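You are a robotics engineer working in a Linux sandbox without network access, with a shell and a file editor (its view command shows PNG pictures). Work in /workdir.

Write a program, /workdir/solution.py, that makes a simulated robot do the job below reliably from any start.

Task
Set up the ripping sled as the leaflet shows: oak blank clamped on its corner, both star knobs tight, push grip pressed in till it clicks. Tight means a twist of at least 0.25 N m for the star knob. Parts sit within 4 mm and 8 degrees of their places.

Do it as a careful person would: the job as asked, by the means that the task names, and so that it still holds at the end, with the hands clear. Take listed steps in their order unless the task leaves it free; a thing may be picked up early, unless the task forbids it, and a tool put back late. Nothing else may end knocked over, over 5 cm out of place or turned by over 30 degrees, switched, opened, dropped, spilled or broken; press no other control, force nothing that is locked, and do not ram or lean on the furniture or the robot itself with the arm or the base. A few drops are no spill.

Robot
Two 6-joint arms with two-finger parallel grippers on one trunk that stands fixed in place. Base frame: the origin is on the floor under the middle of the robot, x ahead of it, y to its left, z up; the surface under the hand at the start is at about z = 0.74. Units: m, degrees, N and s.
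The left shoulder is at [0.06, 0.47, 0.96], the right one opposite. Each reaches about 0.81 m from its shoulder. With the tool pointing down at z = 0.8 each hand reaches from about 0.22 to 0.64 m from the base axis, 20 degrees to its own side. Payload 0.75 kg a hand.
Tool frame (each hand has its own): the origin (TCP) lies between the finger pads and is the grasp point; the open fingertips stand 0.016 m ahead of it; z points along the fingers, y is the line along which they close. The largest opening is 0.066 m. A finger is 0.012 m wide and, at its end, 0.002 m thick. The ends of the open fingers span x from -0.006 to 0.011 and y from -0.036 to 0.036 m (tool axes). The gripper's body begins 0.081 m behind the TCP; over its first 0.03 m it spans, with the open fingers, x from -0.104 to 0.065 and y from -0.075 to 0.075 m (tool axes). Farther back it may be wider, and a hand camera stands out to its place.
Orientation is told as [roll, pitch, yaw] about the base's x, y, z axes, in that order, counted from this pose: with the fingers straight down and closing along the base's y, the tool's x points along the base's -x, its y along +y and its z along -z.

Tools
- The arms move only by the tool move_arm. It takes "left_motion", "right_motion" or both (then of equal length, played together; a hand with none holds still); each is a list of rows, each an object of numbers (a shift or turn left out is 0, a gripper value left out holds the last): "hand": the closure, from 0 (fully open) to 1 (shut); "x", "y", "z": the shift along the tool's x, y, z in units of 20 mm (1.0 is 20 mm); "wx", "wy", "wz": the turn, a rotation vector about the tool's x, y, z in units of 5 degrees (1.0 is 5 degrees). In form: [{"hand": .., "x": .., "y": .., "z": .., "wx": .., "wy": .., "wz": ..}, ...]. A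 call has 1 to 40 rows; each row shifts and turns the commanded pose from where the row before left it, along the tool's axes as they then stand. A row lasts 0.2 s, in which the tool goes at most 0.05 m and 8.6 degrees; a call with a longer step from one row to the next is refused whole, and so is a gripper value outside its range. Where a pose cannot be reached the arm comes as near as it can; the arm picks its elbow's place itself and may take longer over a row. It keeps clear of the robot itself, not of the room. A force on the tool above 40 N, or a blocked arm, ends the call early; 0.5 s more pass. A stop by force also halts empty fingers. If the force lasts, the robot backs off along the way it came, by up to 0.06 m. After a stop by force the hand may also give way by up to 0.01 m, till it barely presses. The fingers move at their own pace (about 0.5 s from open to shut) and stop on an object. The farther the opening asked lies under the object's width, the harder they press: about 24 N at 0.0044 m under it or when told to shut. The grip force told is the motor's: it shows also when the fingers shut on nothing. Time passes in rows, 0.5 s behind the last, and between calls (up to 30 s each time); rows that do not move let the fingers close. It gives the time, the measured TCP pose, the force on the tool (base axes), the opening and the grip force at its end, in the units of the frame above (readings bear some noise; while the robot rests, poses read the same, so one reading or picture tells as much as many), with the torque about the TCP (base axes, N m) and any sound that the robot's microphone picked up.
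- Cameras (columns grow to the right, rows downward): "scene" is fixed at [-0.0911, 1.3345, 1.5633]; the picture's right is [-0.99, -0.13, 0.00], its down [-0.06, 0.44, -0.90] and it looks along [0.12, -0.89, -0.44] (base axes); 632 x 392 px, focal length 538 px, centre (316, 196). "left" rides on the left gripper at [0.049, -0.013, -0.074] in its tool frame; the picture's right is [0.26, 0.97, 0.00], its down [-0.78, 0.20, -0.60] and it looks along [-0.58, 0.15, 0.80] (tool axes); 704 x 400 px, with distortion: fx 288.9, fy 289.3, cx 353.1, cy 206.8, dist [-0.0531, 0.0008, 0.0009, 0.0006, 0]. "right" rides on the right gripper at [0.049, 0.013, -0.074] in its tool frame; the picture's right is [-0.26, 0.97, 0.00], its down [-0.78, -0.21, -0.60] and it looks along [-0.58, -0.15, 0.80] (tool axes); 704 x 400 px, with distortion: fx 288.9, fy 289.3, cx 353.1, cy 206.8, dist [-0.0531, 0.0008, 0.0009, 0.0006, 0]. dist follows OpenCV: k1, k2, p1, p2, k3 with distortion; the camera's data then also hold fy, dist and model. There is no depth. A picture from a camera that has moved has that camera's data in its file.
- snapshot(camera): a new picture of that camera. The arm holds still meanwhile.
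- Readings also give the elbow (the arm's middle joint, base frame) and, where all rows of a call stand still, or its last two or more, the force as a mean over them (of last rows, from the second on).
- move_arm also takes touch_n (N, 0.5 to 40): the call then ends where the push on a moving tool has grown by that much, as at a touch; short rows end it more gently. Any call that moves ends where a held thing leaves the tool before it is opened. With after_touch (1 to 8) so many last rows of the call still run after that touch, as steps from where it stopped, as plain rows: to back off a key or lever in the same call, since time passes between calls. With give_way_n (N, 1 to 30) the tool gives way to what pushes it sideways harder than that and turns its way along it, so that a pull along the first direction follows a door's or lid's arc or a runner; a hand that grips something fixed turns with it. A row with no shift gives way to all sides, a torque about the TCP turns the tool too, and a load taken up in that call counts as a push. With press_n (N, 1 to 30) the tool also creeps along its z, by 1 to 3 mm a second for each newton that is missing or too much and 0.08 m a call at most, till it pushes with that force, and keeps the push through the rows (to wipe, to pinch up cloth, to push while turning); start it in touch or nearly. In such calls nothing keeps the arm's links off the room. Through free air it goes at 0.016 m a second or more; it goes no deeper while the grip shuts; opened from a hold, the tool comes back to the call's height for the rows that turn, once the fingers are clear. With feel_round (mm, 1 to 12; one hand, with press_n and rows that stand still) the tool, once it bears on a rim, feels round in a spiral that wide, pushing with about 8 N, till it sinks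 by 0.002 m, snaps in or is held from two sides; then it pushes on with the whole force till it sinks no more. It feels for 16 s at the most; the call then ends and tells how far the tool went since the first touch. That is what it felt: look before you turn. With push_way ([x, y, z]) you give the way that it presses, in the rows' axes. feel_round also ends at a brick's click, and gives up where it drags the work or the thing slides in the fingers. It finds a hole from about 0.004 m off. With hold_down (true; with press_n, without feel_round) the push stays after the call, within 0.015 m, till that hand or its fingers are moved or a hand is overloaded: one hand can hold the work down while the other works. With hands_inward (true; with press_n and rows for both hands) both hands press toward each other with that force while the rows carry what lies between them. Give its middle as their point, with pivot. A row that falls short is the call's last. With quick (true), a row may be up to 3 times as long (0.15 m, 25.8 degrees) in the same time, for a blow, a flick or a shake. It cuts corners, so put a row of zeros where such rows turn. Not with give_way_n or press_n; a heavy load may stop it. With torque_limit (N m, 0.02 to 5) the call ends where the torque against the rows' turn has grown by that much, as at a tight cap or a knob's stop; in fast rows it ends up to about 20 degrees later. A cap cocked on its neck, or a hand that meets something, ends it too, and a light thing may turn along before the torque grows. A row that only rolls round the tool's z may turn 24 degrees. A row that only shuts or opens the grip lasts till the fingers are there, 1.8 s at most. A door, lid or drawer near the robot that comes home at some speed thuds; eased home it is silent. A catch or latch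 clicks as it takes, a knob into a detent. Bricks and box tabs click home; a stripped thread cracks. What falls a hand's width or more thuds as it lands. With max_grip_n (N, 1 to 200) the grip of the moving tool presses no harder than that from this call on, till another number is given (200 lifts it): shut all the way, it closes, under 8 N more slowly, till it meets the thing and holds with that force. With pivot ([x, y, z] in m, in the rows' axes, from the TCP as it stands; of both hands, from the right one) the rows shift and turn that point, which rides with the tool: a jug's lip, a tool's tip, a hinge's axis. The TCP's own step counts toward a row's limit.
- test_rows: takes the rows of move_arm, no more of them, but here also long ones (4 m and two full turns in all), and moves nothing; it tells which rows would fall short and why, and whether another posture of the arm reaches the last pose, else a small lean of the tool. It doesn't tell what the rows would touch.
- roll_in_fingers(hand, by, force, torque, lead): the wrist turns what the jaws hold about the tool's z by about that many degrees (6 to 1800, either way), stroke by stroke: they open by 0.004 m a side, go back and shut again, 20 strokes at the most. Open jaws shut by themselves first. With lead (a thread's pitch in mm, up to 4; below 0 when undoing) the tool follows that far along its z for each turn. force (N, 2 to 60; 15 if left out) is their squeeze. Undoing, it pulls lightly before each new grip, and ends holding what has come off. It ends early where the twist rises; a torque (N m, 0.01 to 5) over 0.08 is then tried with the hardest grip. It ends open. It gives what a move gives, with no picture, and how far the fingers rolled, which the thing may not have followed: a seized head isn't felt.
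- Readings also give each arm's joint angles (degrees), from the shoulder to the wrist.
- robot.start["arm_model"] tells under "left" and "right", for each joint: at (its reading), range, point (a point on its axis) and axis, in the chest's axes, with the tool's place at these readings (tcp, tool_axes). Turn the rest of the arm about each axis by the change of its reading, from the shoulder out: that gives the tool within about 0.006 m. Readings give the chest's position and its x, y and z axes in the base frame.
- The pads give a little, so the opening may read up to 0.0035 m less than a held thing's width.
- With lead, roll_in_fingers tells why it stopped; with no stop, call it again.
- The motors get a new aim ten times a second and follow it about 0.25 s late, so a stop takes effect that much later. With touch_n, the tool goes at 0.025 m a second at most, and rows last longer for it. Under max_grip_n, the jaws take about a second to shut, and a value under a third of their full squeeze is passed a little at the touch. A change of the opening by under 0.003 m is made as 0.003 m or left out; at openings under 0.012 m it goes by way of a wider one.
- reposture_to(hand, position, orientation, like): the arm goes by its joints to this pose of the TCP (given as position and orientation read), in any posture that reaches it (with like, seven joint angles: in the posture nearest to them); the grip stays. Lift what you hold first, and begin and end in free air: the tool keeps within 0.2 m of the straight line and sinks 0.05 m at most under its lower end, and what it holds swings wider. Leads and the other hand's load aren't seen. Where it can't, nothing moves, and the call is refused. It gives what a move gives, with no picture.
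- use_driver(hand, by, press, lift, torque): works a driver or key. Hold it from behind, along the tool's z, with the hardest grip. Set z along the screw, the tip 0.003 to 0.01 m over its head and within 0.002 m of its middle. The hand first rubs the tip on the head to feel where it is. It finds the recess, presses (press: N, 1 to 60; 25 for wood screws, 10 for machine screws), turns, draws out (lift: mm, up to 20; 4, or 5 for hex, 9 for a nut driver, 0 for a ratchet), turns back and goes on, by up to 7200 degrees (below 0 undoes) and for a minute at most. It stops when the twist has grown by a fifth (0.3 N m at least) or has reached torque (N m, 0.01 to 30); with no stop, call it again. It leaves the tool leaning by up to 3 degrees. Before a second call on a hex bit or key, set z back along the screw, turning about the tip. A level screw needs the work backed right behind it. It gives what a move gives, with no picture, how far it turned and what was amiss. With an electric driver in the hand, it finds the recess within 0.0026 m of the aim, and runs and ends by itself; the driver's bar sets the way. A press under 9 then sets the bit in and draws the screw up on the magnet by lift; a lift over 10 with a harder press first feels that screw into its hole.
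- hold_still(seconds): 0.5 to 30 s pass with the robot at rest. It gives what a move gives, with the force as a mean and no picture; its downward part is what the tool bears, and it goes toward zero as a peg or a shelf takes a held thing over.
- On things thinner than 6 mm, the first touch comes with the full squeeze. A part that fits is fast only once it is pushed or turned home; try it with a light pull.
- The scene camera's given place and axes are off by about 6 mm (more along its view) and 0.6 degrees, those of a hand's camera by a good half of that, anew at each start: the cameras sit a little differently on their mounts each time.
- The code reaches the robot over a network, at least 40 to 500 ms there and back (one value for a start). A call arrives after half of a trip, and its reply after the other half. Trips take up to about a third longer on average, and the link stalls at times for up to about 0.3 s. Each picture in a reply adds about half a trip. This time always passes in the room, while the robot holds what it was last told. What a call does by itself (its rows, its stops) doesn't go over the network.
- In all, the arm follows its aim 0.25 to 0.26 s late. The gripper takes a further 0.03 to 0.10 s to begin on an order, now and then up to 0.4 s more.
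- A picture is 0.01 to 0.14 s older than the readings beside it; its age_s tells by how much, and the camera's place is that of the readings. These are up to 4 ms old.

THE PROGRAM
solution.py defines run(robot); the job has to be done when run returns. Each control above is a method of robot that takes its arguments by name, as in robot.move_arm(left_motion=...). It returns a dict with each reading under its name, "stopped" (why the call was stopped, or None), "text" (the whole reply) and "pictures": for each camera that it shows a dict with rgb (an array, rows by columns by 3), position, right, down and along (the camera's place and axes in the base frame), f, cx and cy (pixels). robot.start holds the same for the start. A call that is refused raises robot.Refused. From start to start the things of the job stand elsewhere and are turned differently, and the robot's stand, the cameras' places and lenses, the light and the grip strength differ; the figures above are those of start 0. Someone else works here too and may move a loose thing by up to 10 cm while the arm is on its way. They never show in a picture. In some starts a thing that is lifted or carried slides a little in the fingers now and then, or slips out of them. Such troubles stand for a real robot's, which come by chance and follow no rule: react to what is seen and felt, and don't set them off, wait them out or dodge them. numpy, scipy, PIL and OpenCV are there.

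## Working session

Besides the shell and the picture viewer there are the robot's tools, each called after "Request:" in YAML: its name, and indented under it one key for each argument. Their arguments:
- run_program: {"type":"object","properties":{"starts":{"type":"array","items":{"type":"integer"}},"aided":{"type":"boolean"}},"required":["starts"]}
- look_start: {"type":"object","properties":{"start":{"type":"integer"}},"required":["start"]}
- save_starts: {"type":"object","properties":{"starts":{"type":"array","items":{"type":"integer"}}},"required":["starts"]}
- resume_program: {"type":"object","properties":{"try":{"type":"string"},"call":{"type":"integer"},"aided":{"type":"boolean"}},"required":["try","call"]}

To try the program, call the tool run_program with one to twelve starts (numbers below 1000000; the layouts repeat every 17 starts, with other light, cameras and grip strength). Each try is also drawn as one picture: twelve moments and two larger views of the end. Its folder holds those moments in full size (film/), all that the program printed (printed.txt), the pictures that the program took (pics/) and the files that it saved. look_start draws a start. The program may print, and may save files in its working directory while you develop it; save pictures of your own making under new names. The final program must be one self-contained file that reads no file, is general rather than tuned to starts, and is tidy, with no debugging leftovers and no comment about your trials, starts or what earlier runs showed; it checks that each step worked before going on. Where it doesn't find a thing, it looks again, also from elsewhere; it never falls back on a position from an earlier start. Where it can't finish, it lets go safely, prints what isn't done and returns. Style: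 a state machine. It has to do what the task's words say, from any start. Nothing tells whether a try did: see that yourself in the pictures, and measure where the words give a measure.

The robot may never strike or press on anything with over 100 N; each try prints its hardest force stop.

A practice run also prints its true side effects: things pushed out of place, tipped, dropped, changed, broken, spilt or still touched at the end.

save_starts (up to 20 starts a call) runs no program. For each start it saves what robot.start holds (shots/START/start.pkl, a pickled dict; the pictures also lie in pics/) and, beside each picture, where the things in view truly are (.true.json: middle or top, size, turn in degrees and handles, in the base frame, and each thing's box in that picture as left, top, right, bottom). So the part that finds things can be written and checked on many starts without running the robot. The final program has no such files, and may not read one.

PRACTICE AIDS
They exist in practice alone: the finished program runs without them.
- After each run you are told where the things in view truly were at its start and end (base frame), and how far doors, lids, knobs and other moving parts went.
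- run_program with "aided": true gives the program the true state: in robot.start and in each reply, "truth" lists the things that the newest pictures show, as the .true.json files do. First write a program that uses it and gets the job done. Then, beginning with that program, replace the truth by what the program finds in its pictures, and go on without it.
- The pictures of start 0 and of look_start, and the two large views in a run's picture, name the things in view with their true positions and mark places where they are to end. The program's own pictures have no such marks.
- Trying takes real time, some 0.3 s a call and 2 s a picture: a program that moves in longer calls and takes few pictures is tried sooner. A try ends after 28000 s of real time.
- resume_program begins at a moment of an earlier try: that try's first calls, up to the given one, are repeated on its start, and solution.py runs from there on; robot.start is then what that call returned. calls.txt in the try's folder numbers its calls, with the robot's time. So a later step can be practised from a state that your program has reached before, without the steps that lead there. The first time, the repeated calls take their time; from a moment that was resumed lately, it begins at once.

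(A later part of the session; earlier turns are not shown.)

```bash
cd /workdir && cat src/e_parts.py src/f_arm.py
```

```text
from d_hand import *


# ---------------------------------------------------------------- the kit, in millimetres

def mm(*values):
    return np.array(values, float) * MM


def box_shape(size_x, size_y, height, x=0.0, cavities=(), spacing=1.5):
    shape = Shape(spacing * MM)
    outline = rectangle(*mm(size_x, size_y, x))
    shape.cage(outline, 0, height * MM)
    shape.solid(prism_planes(outline, 0, height * MM), cavities)
    return shape


def sled_shape():
    """The origin is the middle of the plate's top; the holes for posts and grip are on its +x side."""
    shape, cavities = Shape(3 * MM), []
    plate = rectangle(*mm(129, 300))
    shape.loop(plate, 0)
    shape.circle(*mm(6.05, 0, 38, 0))
    for side in (-1, 1):
        for size_x, size_y, y, depth in ((49.3, 37.3, 70, 8), (31.2, 17.2, 129, 14)):
            pocket = rectangle(*mm(size_x, size_y, -32, side * y))
            shape.loop(pocket, 0)
            shape.loop(pocket, -depth * MM)
            cavities.append(prism_planes(pocket, -depth * MM, 0.01))
        stud = mm(10, side * 70)
        shape.circle(*mm(6.25, 0, 44, side * 70))
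        shape.lathe([mm(3.95, 40), mm(3.95, 74)], *stud)
        shape.circle(*mm(3.1, 76), *stud)
        shape.solid(prism_planes(polygon(3.95 * MM, *stud), 0, 75.5 * MM))
    shape.solid(prism_planes(plate, -18 * MM, 0), cavities)
    return shape


def vee_shape():
    shape = Shape(1.5 * MM)
    profile = mm((-24, 0), (24, 0), (24, 29.8), (14, 29.8), (0, 15.8), (-14, 29.8), (-24, 29.8))
    for (x, z), (x0, z0) in zip(profile, np.roll(profile, 1, 0)):
        shape.line((x, -18 * MM, z), (x, 18 * MM, z))
        for y in mm(-18, 18):
            shape.line((x, y, z), (x0, y, z0))
    groove = np.array([[1, 0, -1, -15.8 * MM], [-1, 0, -1, -15.8 * MM]]) / math.sqrt(2)
    shape.solid(prism_planes(rectangle(*mm(48, 36)), 0, 29.8 * MM), [groove])
    return shape


def post_shape():
    shape = Shape(1.2 * MM)
    shape.rod(*mm(5.7, 0, 13))
    shape.rod(*mm(11, 13, 62))
    shape.lathe(mm((3.95, 62), (3.95, 73)))
    shape.circle(*mm(3.95, 62))
    shape.circle(*mm(2.55, 74.8))
    shape.solid(prism_planes(polygon(3.95 * MM), *mm(62, 74)))
    return shape


def grip_shape():
    shape = Shape(1.2 * MM)
    profile = mm((12.2, 12.8), (11.4, 19), (9.4, 24), (9.3, 37), (10.8, 44), (14.3, 50), (16.6, 55), (17.4, 60),
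                 (17.2, 65), (16.4, 69), (14.5, 72), (9.6, 75.3), (4, 77.3))
    shape.rod(*mm(5.95, 0, 12.8))
    shape.circle(*profile[0])
    shape.lathe(profile)
    for radius, z0, z1 in ((11.6, 12.8, 18), (9, 18, 74), (13.8, 50, 71.5), (16.2, 55, 68.5)):
        shape.solid(prism_planes(polygon(radius * MM), *mm(z0, z1)))
    return shape


def bar_shape():
    """The origin lies under the stud's hole; the hole for the heel post's pin is on its +x side."""
    shape = box_shape(100.3, 23.8, 15.9, -4)
    for x in (0, 34):
        shape.circle(*mm(4.95, 15.9, x))
    return shape


def washer_shape():
    shape = Shape(1.0 * MM)
    shape.circle(*mm(12.1, 2))
    shape.circle(*mm(4.5, 2))
    shape.solid(prism_planes(polygon(11.8 * MM), 0, 1.8 * MM))
    return shape


def knob_shape():
    """A lobe points along x."""
    shape = Shape(1.2 * MM)
    angle = np.arange(96) * 2 * math.pi / 96
    for mean, z in ((16.75, 23), (18.3, 12.8)):
        radius = mean + 1.57 * np.cos(6 * angle)
        rim = np.c_[radius * np.cos(angle), radius * np.sin(angle), np.full(96, z)] * MM
        shape.add(rim, unit(np.roll(rim, -1, 0) - np.roll(rim, 1, 0)))
    shape.circle(*mm(6.4, 23))
    shape.circle(*mm(4.4, 23))
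    shape.rod(*mm(9.7, 0, 12.8))
    shape.solid(prism_planes(polygon(19 * MM, sides=6), *mm(13.3, 22.8)))
    return shape


def blank_shape():
    """The origin is the blank's middle; it is long along y."""
    shape = Shape(2.5 * MM)
    outline = rectangle(*mm(29.8, 238.5))
    shape.cage(outline, *mm(-14.9, 14.9))
    shape.solid(prism_planes(outline, *mm(-14.9, 14.9)))
    return shape


def rack_shape():
    shape = box_shape(176, 36, 18, spacing=2.5)
    for x in (-65, 65):
        shape.circle(*mm(6.5, 18, x))
    return shape


def rail_shape():
    """The holder of the washers: a flat foot with a ridge along it."""
    shape = box_shape(90, 40, 4, spacing=2)
    ridge = rectangle(*mm(90, 8))
    shape.loop(ridge, 12 * MM)
    shape.solid(prism_planes(ridge, 0, 12 * MM))
    return shape


def rest(height, about_x=0, about_y=0):
    return frame(rot_y(about_y * DEG) @ rot_x(about_x * DEG), (0, 0, height * MM))


class Kind:
    """One kind of thing.

    tint: its log red and log blue against green, beside the table's; rests: the ways it can lie, the usual one
    first; turns: how many turns about its z leave it the same; flips: the same for turns about its x or y;
    pinches: where the fingers may take it: the point between the pads, their axis, the width there, a demerit.
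    """

    def __init__(self, name, shape, tint, rests, turns, flips=(1, 1), pinches=(), count=1, leans=False):
        self.name, self.shape, self.tint, self.rests, self.turns = name, shape, tint, rests, turns
        self.pinches, self.count, self.leans, self.round = pinches, count, leans, turns > 12
        self.cloud = shape.cloud()
        self.middle = np.round((self.cloud.min(0) + self.cloud.max(0)) / 2, 5)
        self.radius = float(np.linalg.norm(self.cloud - self.middle, axis=1).max())
        self.alike = np.array([shift(*self.middle) @ frame(rot_z(a) @ rot_y(b) @ rot_x(c)) @ shift(*-self.middle)
                               for a in circle(turns) for b in circle(flips[1]) for c in circle(flips[0])])

    def lying(self, pose):
        """The number of the rest that this pose comes nearest to."""
        return int(np.argmax([((way @ self.alike)[:, 2, :3] @ pose[2, :3]).max() for way in self.rests]))


SLED = Kind("sled", sled_shape(), (0.12, -0.27), [rest(21)], 1)
RACK = Kind("rack", rack_shape(), (0.16, -0.26), [rest(0)], 2)
RAIL = Kind("washer rail", rail_shape(), (0.17, -0.28), [rest(0)], 2)
VEE = Kind("vee block", vee_shape(), (0.28, -0.21), [rest(0), rest(24, 0, 90), rest(18, 90), rest(29.8, 180)], 2,
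           count=2, pinches=[((0, 0, 15), "y", 36, 0), ((15, 0, 19), "y", 36, 2), ((0, 0, 17), "x", 48, 0.3)])
STOP = Kind("end stop", box_shape(29.4, 15.4, 51.7), (0.74, -0.23), [rest(0), rest(7.7, 90), rest(14.7, 0, 90)], 2, (2, 1),
            count=2, pinches=[((0, 0, z), axis, width, (z - 26) / 20) for z in (26, 35, 44) for axis, width in (("y", 16), ("x", 30))])
GRIP = Kind("push grip", grip_shape(), (0.28, -0.2), [rest(10.1, 0, 83)], 24,
            leans=True, pinches=[((0, 0, 21), "y", 21.6, 0), ((0, 0, 29), "y", 18.8, 0), ((0, 0, 61), "y", 34.8, 1)])
POST = Kind("heel post", post_shape(), (0.23, -0.33), [rest(0), rest(11, 0, 90)], 24,
            count=2, pinches=[((0, 0, z), "y", 22, (z - 28) / 20) for z in (28, 40, 52)])
BLANK = Kind("blank", blank_shape(), (0.21, -0.38), [rest(14.9)], 2, (1, 4),
             pinches=[((0, y, 0), "x", 30, y / 12) for y in (0, 22)])
BAR = Kind("clamp bar", bar_shape(), (0.7, -0.07), [rest(0), rest(11.9, 90)], 1, (2, 1),
           count=2, pinches=[((x, 0, 8.5), "y", 24, abs(x) / 25) for x in (0, 17, -22)] + [((-20, 0, 8), "z", 16, 2)])
WASHER = Kind("washer", washer_shape(), None, [rest(0), rest(5, 0, 38)], 24, (2, 1),
              count=2, leans=True, pinches=[((0, 0, 1), "y", 24, 0), ((0, 0, 4), "y", 24, 1.5)])
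KNOB = Kind("star knob", knob_shape(), (0, 0), [rest(0), rest(8.4, 0, 60), rest(23, 180)], 6,
            count=2, pinches=[((0, 0, 18), "y", 35.2, 0)])
KINDS = [RACK, RAIL, BLANK, BAR, VEE, STOP, POST, GRIP, KNOB, WASHER]
from e_parts import *


# ---------------------------------------------------------------- the arms

UPPER_ARM = (0.05955, 0.3)
FOREARM = 0.3
HAND = 0.2
CRANK = math.atan2(*UPPER_ARM)
DOWN = np.diag([-1.0, 1.0, -1.0])
JOINTS = [0, 1, 3, 4, 5, 6]
# How far an arm may truly be from its readings: its stand's shift and tilt, its joints' zeros, its camera's seat.
ARM_ERRORS = np.r_[mm(6, 6, 3), np.array([0.4, 0.4, 1.5, 1, 1, 4, 2, 4]) * DEG, mm(0.6, 0.6, 0.6), [0.15 * DEG] * 3]
# The joints' stiffness in N m per radian, and the lag at which each one breaks away from its friction.
STIFFNESS = np.array([67, 230, 223, 37, 63, 7.5])
FRICTION = np.array([0.25, 0.9, 0.4, 0.25, 0.2, 0.35]) * DEG
LOG = dict(calls=[], pics=[], count=0)  #dev


class Trouble(Exception):
    """A step that didn't work out."""


def spin(axis, angles):
    """Turns about the y (1) or z (2) axis, one matrix for each angle."""
    R = np.zeros(np.shape(angles) + (3, 3))
    a, b = (2, 0) if axis == 1 else (0, 1)
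    R[..., axis, axis] = 1
    R[..., a, a] = R[..., b, b] = np.cos(angles)
    R[..., b, a] = np.sin(angles)
    R[..., a, b] = -np.sin(angles)
    return R


class Arm:
    """One arm: where it reads, where it was told to be, and how far its readings are from the truth."""

    def __init__(self, robot, side):
        self.robot, self.side = robot, side
        start, model = robot.start, robot.start["arm_model"][side]
        self.sign = math.copysign(1, model["axis"][0][2])
        self.shoulder = np.array(start["chest position"]) + model["point"][1]
        self.limits = np.radians(np.array(model["range"])[JOINTS])
        self.errors = np.zeros(len(ARM_ERRORS))
        self.note(start)
        picture = start["pictures"][side]
        axes = Rotation.from_matrix(np.array([picture["right"], picture["down"], picture["along"]]).T).as_matrix()
        self.seat = inv(self.chain(self.q)) @ frame(axes, picture["position"])
        self.aim = self.q.copy()
        self.hand = 0.0

    def note(self, reply):
        self.reply = reply
        turn = Rotation.from_euler("xyz", self.read("orientation"), degrees=True).as_matrix() @ DOWN
        self.q = self.solve(frame(turn, self.read("position")))[0]
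        self.width = float(self.read("width"))

    def read(self, name):
        return np.array(self.reply[f"{self.side}_{name}"], float)

    def chain(self, q):
        """The tool's pose at these joint angles, as the robot reckons it."""
        q = np.asarray(q)
        upper = spin(2, self.sign * q[..., 0]) @ spin(1, q[..., 1])
        fore = upper @ spin(1, q[..., 2])
        tool = fore @ spin(2, self.sign * q[..., 3]) @ spin(1, q[..., 4]) @ spin(2, self.sign * q[..., 5])
        T = np.zeros(q.shape[:-1] + (4, 4))
        T[..., :3, :3], T[..., 3, 3] = tool, 1
        T[..., :3, 3] = self.shoulder + upper @ [UPPER_ARM[0], 0, UPPER_ARM[1]] + FOREARM * fore[..., 2] + HAND * tool[..., 2]
        return T

    def solve(self, T):
        """The joint angles for a pose as the robot reckons it, and the reach to spare in metres."""
        wrist = T[..., :3, 3] - HAND * T[..., :3, 2] - self.shoulder
        out, far, upper = np.hypot(wrist[..., 0], wrist[..., 1]), np.linalg.norm(wrist, axis=-1), math.hypot(*UPPER_ARM)
        bend = np.arccos(np.clip((far ** 2 - upper ** 2 - FOREARM ** 2) / (2 * upper * FOREARM), -1, 1))
        lift = np.arctan2(out, wrist[..., 2]) - np.arctan2(FOREARM * np.sin(bend), upper + FOREARM * np.cos(bend)) - CRANK
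        swing = np.arctan2(wrist[..., 1], wrist[..., 0])
        M = np.swapaxes(spin(2, swing) @ spin(1, lift + bend + CRANK), -1, -2) @ T[..., :3, :3]
        q = [self.sign * swing, lift, bend + CRANK, self.sign * np.arctan2(M[..., 1, 2], M[..., 0, 2]),
             np.arccos(np.clip(M[..., 2, 2], -1, 1)), self.sign * np.arctan2(M[..., 2, 1], -M[..., 2, 0])]
        return np.stack(q, -1), upper + FOREARM - far

    def stand(self, errors):
        return shift(*self.shoulder) @ nudge(np.r_[errors[:5], 0]) @ shift(*-self.shoulder)

    def pose(self, q=None, errors=None):
        """The tool's true pose."""
        errors = self.errors if errors is None else errors
        return self.stand(errors) @ self.chain((self.q if q is None else q) + errors[5:11])

    def camera(self, q=None, errors=None):
        errors = self.errors if errors is None else errors
        return self.pose(q, errors) @ self.seat @ nudge(errors[11:])

    def joints(self, T):
        """The readings at which the tool truly has this pose, and the reach to spare."""
        q, spare = self.solve(inv(self.stand(self.errors)) @ T)
        return q - self.errors[5:11], spare

    def room(self, q):
        """How far these joint angles keep from their limits and from the wrist's dead point."""
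        left = np.minimum(q - self.limits[:, 0], self.limits[:, 1] - q)
        return np.minimum((left * [1, 5, 1, 1, 1, 1]).min(-1), q[..., 4])

    def sag(self, q):
        """How far the soft joints hang beyond their aim under the arm's weight."""
        hand = math.sin(q[1] + q[2] + q[4])
        return np.array([0, 1.1 + 0.5 * hand, 0.4, 0, 0.5 * hand - 0.1, 0]) * DEG

    def sync(self):
        """Sets the commanded pose anew, at the pose that is read."""
        aim = self.q - self.sag(self.q)
        T = self.chain(aim)
        angles = Rotation.from_matrix(T[:3, :3] @ DOWN).as_euler("xyz", degrees=True)
        self.note(self.robot.reposture_to(hand=self.side, position=T[:3, 3].tolist(), orientation=angles.tolist(),
                                          like=np.insert(np.degrees(aim), 2, 0).tolist()))
        self.aim = aim
        LOG["count"] += 1  #dev
        LOG["calls"].append(dict(n=LOG["count"], tag="sync", side=self.side, aim=self.aim, q=self.q, sag=self.sag(self.q), reply=self.reply, options={}))  #dev

    def play(self, aims, hand=None, **options):
        """Sends one row for each set of joint angles. Only a call with options may be stopped; it tells if it was."""
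        self.hand = self.hand if hand is None else float(np.clip(hand, 0, 1))
        for first in range(0, len(aims), 40):
            chunk = list(aims[first:first + 40])
            poses = self.chain(np.array([self.aim] + chunk))
            steps = [gap(a, b) / [0.02, 0.02, 0.02, 5 * DEG, 5 * DEG, 5 * DEG] for a, b in zip(poses, poses[1:])]
            rows = [dict(zip(("x", "y", "z", "wx", "wy", "wz"), step.tolist()), hand=self.hand) for step in steps]
            self.note(self.robot.move_arm(**{self.side + "_motion": rows}, **options))
            self.aim = self.q.copy() if self.reply["stopped"] else np.array(chunk[-1])
            LOG["count"] += 1  #dev
            LOG["calls"].append(dict(n=LOG["count"], tag=__import__("sys")._getframe(1).f_code.co_name, side=self.side, aim=self.aim, q=self.q, sag=self.sag(self.q), reply=self.reply, options=options))  #dev
            if self.reply["stopped"] and not options:
                raise Trouble(self.reply["stopped"])
            if self.reply["stopped"]:
                return True
        return False

    def route(self, corners, pace):
        """Joint angles through the corners from the present aim, at so many metres a row at most, eased at both ends."""
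        corners = np.array([self.aim] + list(corners))
        fine = np.vstack([corners[:1]] + [np.linspace(a, b, 25)[1:] for a, b in zip(corners, corners[1:])])
        poses = self.chain(fine)
        moved = np.linalg.norm(np.diff(poses[:, :3, 3], axis=0), axis=1)
        turned = np.linalg.norm(np.diff(poses[:, :3, :3], axis=0), axis=(1, 2)) / math.sqrt(2)
        turned = np.maximum(turned, 0.7 * np.abs(np.diff(fine, axis=0)).max(1))
        rows = np.r_[0, np.cumsum(np.maximum(moved / pace, turned / min(7.5 * DEG, pace / 0.08)) + 1e-9)]
        count = math.ceil(rows[-1] + 0.5) + 1
        speeds = np.minimum(np.minimum(np.arange(count) + 0.5, count - np.arange(count) - 0.5) / 1.5, 1)
        while rows[-1] > speeds.sum():
            speeds = np.insert(speeds, len(speeds) // 2, 1)
        at = np.cumsum(speeds) / speeds.sum() * rows[-1]
        return np.stack([np.interp(at, rows, joint) for joint in fine.T], 1)

    def move(self, *corners, pace=0.035, **options):
        """Goes through these joint readings, allowing for sag and friction."""
        aims = [q + self.lead(q, q - last, -self.sag(q)) for last, q in zip((self.q,) + corners, corners)]
        return self.play(self.route(aims, pace), **options)

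    def lead(self, q, step, lead):
        """How far the aim has to be ahead of the joints for them to follow this step at once."""
        way = np.sign(step)
        lacking = np.maximum(0.8 * FRICTION - way * (lead + self.sag(q)), 0)
        return lead + way * lacking * np.minimum(np.abs(step) / (0.2 * DEG), 1)

    def follow(self, poses, pace, **options):
        """Goes through poses that lie close together, each joint taking up its friction as it sets off."""
        q, aims = self.q, []
        lead = np.clip(self.aim - q + self.sag(q), -2 * FRICTION, 2 * FRICTION) - self.sag(q)
        for goal in self.joints(np.array(poses))[0]:
            if np.abs(goal - q).max() > 0.6:
                raise Trouble("the wrist would swing round")
            lead = self.lead(q, goal - q, lead)
            aims += [q + lead, goal + lead]
            q = goal
        return self.play(self.route(aims, pace), **options)

    def glide(self, goal, pace=0.012, **options):
        """Goes to a pose in a straight line."""
        start = self.pose()
        way = gap(start, goal)
        count = int(max(norm(way[:3]) / 0.015, norm(way[3:]) / 0.1)) + 1
        return self.follow([start @ nudge(way * (k + 1) / count) for k in range(count)], pace, **options)

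    def settle(self, goal, point, across, height, tries=7):
        """Edges a point of the tool toward where it is at the goal, to within so much; gives what is left."""
        def miss(q):
            pose = self.pose(q)
            return np.r_[apply(goal, point) - apply(pose, point), rotvec(goal[:3, :3] @ pose[:3, :3].T)]

        weights = 1 / np.r_[mm(0.3, 0.3, 0.3 * height / across), np.radians([0.8, 0.8, 0.5])]
        for _ in range(tries):
            left = miss(self.q)
            if norm(left[:2]) < across and abs(left[2]) < height and norm(left[3:]) < 1.5 * DEG:
                break
            rate = np.array([left - miss(self.q + 1e-4 * joint) for joint in np.eye(6)]).T / 1e-4
            freedom = np.radians([0.25, 0.1 if abs(left[2]) < 5 * MM else 1, 0.4, 1.5, 1.5, 2])
            step = np.linalg.lstsq(np.vstack([rate * weights[:, None], np.diag(1 / freedom)]),
                                   np.r_[left * weights, np.zeros(6)], rcond=None)[0].clip(-2 * DEG, 2 * DEG)
            sag = self.sag(self.q)
            lead = self.lead(self.q, step, np.clip(self.aim - self.q + sag, -2.5 * FRICTION, 2.5 * FRICTION) - sag)
            self.play([self.q + lead + step / 2, self.q + lead + step])
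        return miss(self.q)[:3]

    def jacobian(self, point):
        """For each joint, how a point of the tool shifts and how the tool turns as it moves."""
        pose, moved = self.pose(), self.pose(self.q + 1e-5 * np.eye(6))
        return np.array([np.r_[apply(T, point) - apply(pose, point), rotvec(T[:3, :3] @ pose[:3, :3].T)] for T in moved]) / 1e-5

    def bear(self, force, point, rows=4):
        """Leans straight down with a point of the tool, by giving each joint just the lag for its share of the load."""
        torques = self.jacobian(point)[:, 2] * -force
        aim = self.q - self.sag(self.q) + torques / STIFFNESS + 0.8 * FRICTION * np.tanh(torques / force / 0.05)
        self.play([(self.aim + aim) / 2] + [aim] * (rows - 1))

    def press(self, force, **options):
        """Pushes straight down with so many newtons."""
        self.play([self.aim] * 3, press_n=force, push_way=(-self.pose()[2, :3]).tolist(), **options)
        self.aim = self.q.copy()

    def grip(self, width, rows=3):
        self.play([self.aim] * rows, hand=1 - width / OPEN)


class Sight:
    """A picture together with the readings at which it was taken."""

    def __init__(self, arm, picture):
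        self.arm, self.q, self.width = arm, arm.q.copy(), arm.width
        self.view = View(picture)

    def mask(self):
        self.view.free, self.view.fields = free_pixels(self.view, self.arm.seat, self.width), {}
        return self

    def unmask(self):
        self.view.free, self.view.fields = np.ones_like(self.view.free), {}
        return self

    @property
    def camera(self):
        return self.arm.camera(self.q)


class Gauge:
    """A Kalman filter over both arms' errors and the sled's pose, fed with sightings of the sled."""

    SCATTER = spread(0.25, 0.25, 0.25, 0.06, 0.06, 0.06)

    def __init__(self, arms, sled):
        self.arms, self.origin = list(arms), sled
        self.first = np.diag(np.r_[ARM_ERRORS, ARM_ERRORS, mm(50, 50, 10), 0.1 * DEG, 0.1 * DEG, 15 * DEG] ** 2)
        self.cov = self.first.copy()
        self.set(np.zeros(len(self.cov)))

    def set(self, state):
        self.state = state
        self.sled = self.origin @ nudge(state[-6:])
        for arm in self.arms:
            arm.errors = state[self.part(arm)]

    def pose(self):
        return self.sled

    def part(self, arm):
        first = self.arms.index(arm) * len(ARM_ERRORS)
        return slice(first, first + len(ARM_ERRORS))

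    def predict(self, arm, q):
        """The sled's pose in the camera's frame, and how it changes with the state."""
        def seen(state):
            return inv(arm.camera(q, state[self.part(arm)])) @ self.origin @ nudge(state[-6:])

        pose, size = seen(self.state), len(self.state)
        rate = np.zeros((6, size))
        for k in [*range(size)[self.part(arm)], *range(size - 6, size)]:
            rate[:, k] = gap(pose, seen(self.state + 1e-5 * np.eye(size)[k])) / 1e-5
        return pose, rate

    def doubt(self, sight):
        rate = self.predict(sight.arm, sight.q)[1]
        return rate @ self.cov @ rate.T + self.SCATTER

    def learn(self, sightings, afresh=False):
        """Takes in (arm, readings, sled's pose in the camera's frame, information on it) for some pictures."""
        before = np.zeros(len(self.state)) if afresh else self.state
        for _ in range(4 if afresh else 1):
            info = np.linalg.inv(self.first if afresh else self.cov)
            pull = info @ (before - self.state)
            for arm, q, seen, told in sightings:
                pose, rate = self.predict(arm, q)
                weight = told @ np.linalg.inv(np.eye(6) + self.SCATTER @ told)
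                info, pull = info + rate.T @ weight @ rate, pull + rate.T @ weight @ gap(pose, seen)
            self.set(self.state + np.linalg.solve(info, pull))
        self.cov = np.linalg.inv(info)

    def anchor(self):
        """From now on all places are told in the frame in which the sled is where it now seems to be."""
        self.cov = self.cov - self.cov[:, -6:] @ np.linalg.solve(self.cov[-6:, -6:] + 1e-10 * np.eye(6), self.cov[-6:])

    def loosen(self, metres, angle):
        """Allows for the sled having been moved on the table."""
        self.cov[-6:, -6:] += np.diag([metres ** 2, metres ** 2, 0, 0, 0, angle ** 2])
```

```bash
cd /workdir && cat src/g_space.py src/h_find.py
```

```text
from f_arm import *


# ---------------------------------------------------------------- free space

GRIPPER_BOXES = [((-25, 25), (-75, 75), (-108, -81)), ((25, 66), (-30, 30), (-100, -68)),
                 ((-106, -25), (-24, 24), (-150, -98)), ((-30, 30), (-32, 32), (-215, -108))]
# A finger's sections: z, then its span in x and its span out from the pad.
FINGER_SECTIONS = np.array([(16, -1.3, 8.4, 0, 2.3), (-34, -19.5, 19, 5, 24), (-50, -25, 28, 6.5, 28), (-81, -25, 22, 8, 32)])


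def skin(spans, spacing):
    """Points on the faces of a box."""
    axes = [np.linspace(a, b, max(2, round((b - a) / spacing) + 1)) for a, b in spans]
    grid = np.stack(np.meshgrid(*axes), -1).reshape(-1, 3)
    return grid[np.isclose(grid[:, :, None], np.array(spans)[None]).any((1, 2))]


def finger_skin():
    rings = []
    for z in (16, 12, 7, 2, -4, -10, -17, -25, -34, -42, -50, -60, -70):
        x0, x1, y0, y1 = (np.interp(-z, -FINGER_SECTIONS[:, 0], column) for column in FINGER_SECTIONS[:, 1:].T)
        ring = skin(((x0, x1), (y0, y1), (0, 1000)), 5.5 - z / 12 if z < 0 else 5)
        ring = ring[ring[:, 2] == np.unique(ring[:, 2])[1]]
        rings.append(ring * [1, 1, 0] + [0, 0, z])
    return np.vstack(rings)


BODY_SKIN = np.vstack([skin(spans, 17) for spans in GRIPPER_BOXES]) * MM
BODY_MARGIN = 4 * MM
FINGER_SKIN = finger_skin()


def solid_tops(planes, x, y):
    """How high a convex solid reaches over these spots; minus infinity beside it."""
    room = planes[:, 3] - x[..., None] * planes[:, 0] - y[..., None] * planes[:, 1]
    slope = np.where(np.abs(planes[:, 2]) < 1e-6, 1e-6, planes[:, 2])
    top = np.where(slope > 0, room / slope, np.inf).min(-1)
    bottom = np.where(slope < 0, room / slope, -np.inf).max(-1)
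    return np.where(top > bottom, top, -np.inf)


class Space:
    """How far any point is from the table and from what stands on it."""

    CELL = 2.5 * MM
    LAYER = 3 * MM
    CORNER = np.array([0.0, -0.8])
    X, Y = np.meshgrid(np.arange(400) * CELL + CORNER[0], np.arange(640) * CELL + CORNER[1], indexing="ij")
    FAR = 0.04

    def __init__(self, table, clutter, bare, bodies):
        self.table = table
        self.heights = clutter.copy()
        for shape, pose in bodies:
            self.stamp(self.heights, shape, shift(z=-table) @ pose)
        self.open = cv2.distanceTransform(np.uint8(bare & (self.heights < MM)), cv2.DIST_L2, 3) * self.CELL
        self.levels = np.r_[np.arange(40) * self.LAYER, 0.12 + np.arange(16) * 4 * self.LAYER]
        self.distance = np.empty((len(self.levels),) + self.X.shape, np.float16)
        below = np.zeros(self.X.shape, np.float32)
        for k, level in enumerate(self.levels):
            beside = cv2.distanceTransform((self.heights < level).astype(np.uint8), cv2.DIST_L2, 3) * self.CELL
            rise = level - self.levels[max(k - 1, 0)]
            below = np.minimum(np.minimum(np.maximum(beside - self.CELL / 2, 0), below + rise), self.FAR)
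            self.distance[k] = below

    @classmethod
    def cells(cls, points):
        index = np.rint((points[..., :2] - cls.CORNER) / cls.CELL).astype(np.intp)
        return np.clip(index[..., 0], 0, cls.X.shape[0] - 1), np.clip(index[..., 1], 0, cls.X.shape[1] - 1)

    @classmethod
    def stamp(cls, heights, shape, pose):
        rows, cols = cls.cells(apply(pose, shape.cloud()))
        area = np.s_[max(rows.min() - 8, 0):rows.max() + 9, max(cols.min() - 8, 0):cols.max() + 9]
        for planes, _ in shape.solids:
            normals = planes[:, :3] @ pose[:3, :3].T
            placed = np.c_[normals, planes[:, 3] + normals @ pose[:3, 3]]
            heights[area] = np.maximum(heights[area], solid_tops(placed, cls.X[area], cls.Y[area]))

    def clear(self, poses, points):
        """For each pose, the least distance of these points of it from anything; below zero within something."""
        where = np.float32(points) @ np.float32(poses[..., :3, :3]).swapaxes(-1, -2) + np.float32(poses[..., None, :3, 3])
        rows, cols = self.cells(where)
        z = where[..., 2] - self.table
        layer = np.clip(np.searchsorted(self.levels, z) - 1, 0, len(self.levels) - 1)
        over = z - self.heights[rows, cols]
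        return np.minimum(self.distance[layer, rows, cols] + self.LAYER / 2, over).min(-1)

    def room(self, poses, points):
        """For each pose, how much bare table there is all round under these points of it."""
        return self.open[self.cells(points @ poses[:, :3, :3].swapaxes(1, 2) + poses[:, None, :3, 3])].min(1)

    def gripper(self, poses, width):
        """The fingers' clearance, or the body's less a margin for it."""
        fingers = self.clear(poses, np.vstack(on_fingers(FINGER_SKIN, width)))
        return np.minimum(fingers, self.clear(poses, BODY_SKIN) - BODY_MARGIN)
from g_space import *


# ---------------------------------------------------------------- finding things

class Thing:
    """A thing on the table, in a hand, or in its seat on the sled."""

    def __init__(self, kind, pose, carrier=None):
        self.kind, self.seat = kind, None
        self.place(pose, carrier)

    def place(self, pose, carrier=None):
        """It is at this pose, and from now on rides with the carrier, if any."""
        self.carrier, self.local = carrier, inv(carrier.pose()) @ pose if carrier else pose

    @property
    def pose(self):
        return self.carrier.pose() @ self.local if self.carrier else self.local

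    @property
    def middle(self):
        return apply(self.pose, self.kind.middle)


def bodies(things, but=None):
    return [(thing.kind.shape, thing.pose) for thing in things if thing is not but]


def likeness(view, tint):
    """How much each pixel has this tint; no tint at all stands for black."""
    colour = view.colour()
    off = np.linalg.norm(colour[..., :2] - np.float32(tint), axis=2) / (0.045 + 0.14 * norm(tint))
    return np.exp(-0.5 * off ** 2) * (1 if any(tint) else np.clip(-colour[..., 2] / 0.25 - 0.4, 0, 1))


def from_above(sight, image, height):
    """The image laid on a level plane, cell by cell; zero where it doesn't reach."""
    x, y = Space.X[::4, ::4], Space.Y[::4, ::4]
    seen = apply(inv(sight.camera), np.stack([x, y, np.full(x.shape, height)], -1))
    covered = (seen[..., 2] > 0.55 * np.hypot(seen[..., 0], seen[..., 1])) & (np.linalg.norm(seen, axis=2) < 0.62)
    at = np.dstack([sight.view.pixels(seen), covered]).astype(np.float32)
    at = cv2.warpAffine(at, np.array([[4.0, 0, 0], [0, 4, 0]]), Space.X.shape[::-1])
    return cv2.remap(image, np.where(at[..., 2:] > 0.999, at[..., :2], np.float32(-9)), None, cv2.INTER_NEAREST)


def colour_seeds(kind, way, sights, floor, taken, count):
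    """The places on the table where the pictures show the most of this kind's colour within its footprint."""
    middle, level = apply(way, kind.middle), floor + np.median(apply(way, kind.cloud)[:, 2])
    total = sum(from_above(sight, np.float32(np.dstack([likeness(sight.view, kind.tint) * sight.view.free,
                                                        sight.view.free])), level) for sight in sights)
    plan = total[..., 0] / (total[..., 1] + 0.4 + len(sights) / 12) * ~taken
    footprint = (apply(way, kind.cloud) - middle)[:, :2]
    half = int(kind.radius / Space.CELL) + 6
    yaws, responses = np.arange(0, 180, 6 if kind.radius > 0.045 else 30) * DEG, []
    for yaw in yaws:
        inside = np.zeros((2 * half + 1,) * 2, np.float32)
        corners = np.rint((footprint @ rot_z(yaw)[:2, :2].T)[:, ::-1] / Space.CELL + half).astype(np.int32)
        cv2.fillConvexPoly(inside, cv2.convexHull(corners), 1)
        around = cv2.dilate(inside, np.ones((9, 9))) - inside
        responses.append(cv2.filter2D(plan, -1, inside / inside.sum() - 0.7 * around / around.sum()))
    best, seeds = np.max(responses, 0), []
    while len(seeds) < count and best.max() > 0.12:
        cell = np.unravel_index(best.argmax(), best.shape)
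        spot = (Space.X[cell], Space.Y[cell], floor)
        seeds.append(frame(rot_z(yaws[np.argmax([response[cell] for response in responses])]), spot))
        best[np.hypot(Space.X - spot[0], Space.Y - spot[1]) < max(0.025, kind.radius / 2)] = 0
    return seeds


def nearest(sights, kind, spot, count):
    """The sights that show the most of a thing at this spot from nearest by."""
    ring = spot + np.c_[polygon(0.7 * kind.radius), np.full(12, 0.01)]
    worth = []
    for sight in sights:
        seen = apply(inv(sight.camera), ring)
        worth.append((sight.view.shows(sight.view.pixels(seen)) & (seen[:, 2] > 0.03)).mean() / norm(seen.mean(0)))
    return [sights[k] for k in np.argsort(worth)[::-1][:count] if worth[k] > 1.1]


def resting(kind, pose, across, turn, rise=1.0, lean=0.3):
    """How far a resting thing may be from a pose, in its own axes; millimetres and degrees."""
    if kind.leans:
        rise, lean = max(rise, 3), max(lean, 7)
    change = adjoint(inv(pose) @ shift(*apply(pose, kind.middle)))
    return change @ spread(across, across, rise, lean, lean, turn) @ change.T


def lay_over(kind, pose, cov, sights, others, widths=(4, 2.5, 1.5, 1, 0.8)):
    return fit([(sight.view, sight.camera, others) for sight in sights], kind.shape, pose, cov, widths)


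def search(kind, way, seed, reach, sights, others, keep=2):
    """Looks for a thing that lies this way within reach of the seed, and gives its best matches."""
    sights = nearest(sights, kind, seed[:3, 3], 6)
    if not sights:
        return []
    if kind.radius > 0.045:
        yaws = [a + half for a in range(-8, 9, 4) for half in (0, 180)[:3 - kind.turns]]
    else:
        upright = abs(way[2, 2]) > 0.99
        yaws = [0] if upright and kind.round else np.arange(0, 360 / (kind.turns if upright else 1), 12)
    steps = np.arange(-reach, reach + MM, 3 * MM)
    shifts = np.array([shift(x, y) for x in steps for y in steps])
    poses, scores = [], []
    for yaw in yaws:
        pose = seed @ frame(rot_z(yaw * DEG)) @ shift(*-apply(way, kind.middle)[:2]) @ way
        poses.append(shifts @ pose)
        scores.append(sum(scan(sight.view, kind.shape, inv(sight.camera) @ pose, inv(pose) @ poses[-1],
                               5 if norm(sight.camera[:3, 3] - seed[:3, 3]) > 0.22 else 9, 80) for sight in sights[:3]))
    return [lay_over(kind, pose, resting(kind, pose, 4, 6), sights, others)
            for pose in peaks(np.concatenate(scores), np.concatenate(poses), keep, 9 * MM)]


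def roam(sight, pose, cov, others):
    """Looks for the sled within a few centimetres and degrees of a pose."""
    motions = np.array([frame(rot_z(a * DEG), mm(x, y, z)) for a in range(-12, 13, 3) for x in range(-42, 43, 6)
                        for y in range(-42, 43, 6) for z in (-20, 0, 20)])
    scores = scan(sight.view, SLED.shape, inv(sight.camera) @ pose, motions, 13)
    return max((fit([(sight.view, sight.camera, others)], SLED.shape, pose, cov, (8, 5, 3, 2, 1.2, 0.8, 0.8), pose @ motion)
                for motion in peaks(scores, motions, 4, 8 * MM)), key=lambda match: match.merit)


def find_sled(sight, table, cov):
    """The best match for the sled anywhere in a picture."""
    seeds = colour_seeds(SLED, SLED.rests[0], [sight], table, np.zeros(Space.X.shape, bool), 2)
    return max((roam(sight, seed @ frame(rot_z(turn)) @ SLED.rests[0], cov, []) for seed in seeds for turn in circle(2)),
               key=lambda match: match.merit, default=Match(None, None, 0.0, 0))


def tinted(kind, pose, sights):
    """How much of this kind's colour the pictures show at a pose."""
    inner = apply(pose, 0.6 * kind.cloud[::5] + 0.4 * kind.middle)
    values = []
    for sight in nearest(sights, kind, apply(pose, kind.middle), 4):
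        row, col, shown = sight.view.cell(sight.view.pixels(apply(inv(sight.camera), inner)))
        values += list(likeness(sight.view, kind.tint)[row[shown], col[shown]])
    return np.mean(values) if values else 0.0


def footprints(things, table, margin=0.0):
    heights = np.zeros(Space.X.shape, np.float32)
    for shape, pose in bodies(things):
        Space.stamp(heights, shape, shift(z=-table) @ pose)
    return cv2.distanceTransform(np.uint8(heights < MM), cv2.DIST_L2, 3) * Space.CELL <= margin


def apart(kind, pose, thing):
    """Whether a thing of this kind at this pose is clear of another one's inside."""
    inner = apply(inv(thing.pose) @ pose, 0.5 * (kind.cloud[::4] + kind.middle))
    within = np.any([(inner @ planes[:, :3].T < planes[:, 3]).all(1) for planes, _ in thing.kind.shape.solids], 0)
    return within.mean() < 0.15 and (thing.kind is not kind or norm(apply(pose, kind.middle) - thing.middle) > 0.014)


def find(kind, ways, sights, table, known, count):
    """Up to so many things of this kind, lying in one of these ways, that are not among the known ones."""
    matches, others = [], bodies(known)
    for way in ways:
        if kind.tint is not None:
            seeds = [(seed, 12 * MM) for seed in colour_seeds(kind, way, sights, table, footprints(known, table),
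                                                              count + (3 if kind.radius > 0.045 else 11))]
        else:
            seeds = [(thing.pose @ shift(x, 0, 12 * MM - 1.4 * way[2, 3]), 24 * MM)
                     for thing in known if thing.kind is RAIL for x in mm(-24, 24)]
        for seed, reach in seeds:
            matches += search(kind, way, seed, reach, sights, others)
    found = []
    for match in sorted(matches, key=lambda match: -match.merit):
        if (len(found) < count and match.merit > 0.46 and all(apart(kind, match.pose, thing) for thing in known + found)
                and (kind.tint is None or tinted(kind, match.pose, sights) > (0.4 if any(kind.tint) else 0.15))):
            found.append(Thing(kind, match.pose))
            found[-1].merit = match.merit  #dev
    find.rest = [m.merit for m in matches if all(apart(kind, m.pose, thing) for thing in known + found)]  #dev
    return found


def silhouettes(sight, things):
    """The pixels that these things cover, with a margin."""
    covered = np.zeros(sight.view.free.shape, np.uint8)
    for thing in things:
        seen = apply(inv(sight.camera) @ thing.pose, thing.kind.cloud[::3])
        seen = seen[seen[:, 2] > 0.5 * np.hypot(seen[:, 0], seen[:, 1])]
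        if len(seen):
            cv2.fillConvexPoly(covered, cv2.convexHull(np.rint(sight.view.pixels(seen)).astype(np.int32)), 1)
    return cv2.dilate(covered, np.ones((11, 11))) > 0


def carve(sights, table, things):
    """How high things that aren't known reach over each cell, and which cells were seen to be bare table."""
    votes = []
    for sight in sights:
        view = sight.view
        marked = (np.linalg.norm(view.colour()[..., :2], axis=2) > 0.1) | (view.field(3).max(0) > 150)
        telling = (cv2.erode(view.free, np.ones((5, 5))) > 0) & ~silhouettes(sight, things)
        votes.append(np.uint8(np.dstack([marked & telling, ~marked & telling])))
    heights, standing, bare = np.zeros(Space.X.shape, np.float32), True, None
    for height in np.r_[2:40:6, 40:260:15] * MM:
        marks, clears = np.moveaxis(sum(from_above(sight, vote, table + height) for sight, vote in zip(sights, votes)), 2, 0)
        standing = standing & (marks >= 2) & (marks >= 3.0 * clears)
        heights[standing] = height * 1.25 + MM
        bare = (clears >= 2) & (clears >= 3.0 * marks) if bare is None else bare
    return cv2.dilate(cv2.erode(heights, np.ones((2, 2))), np.ones((3, 3))), bare
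```

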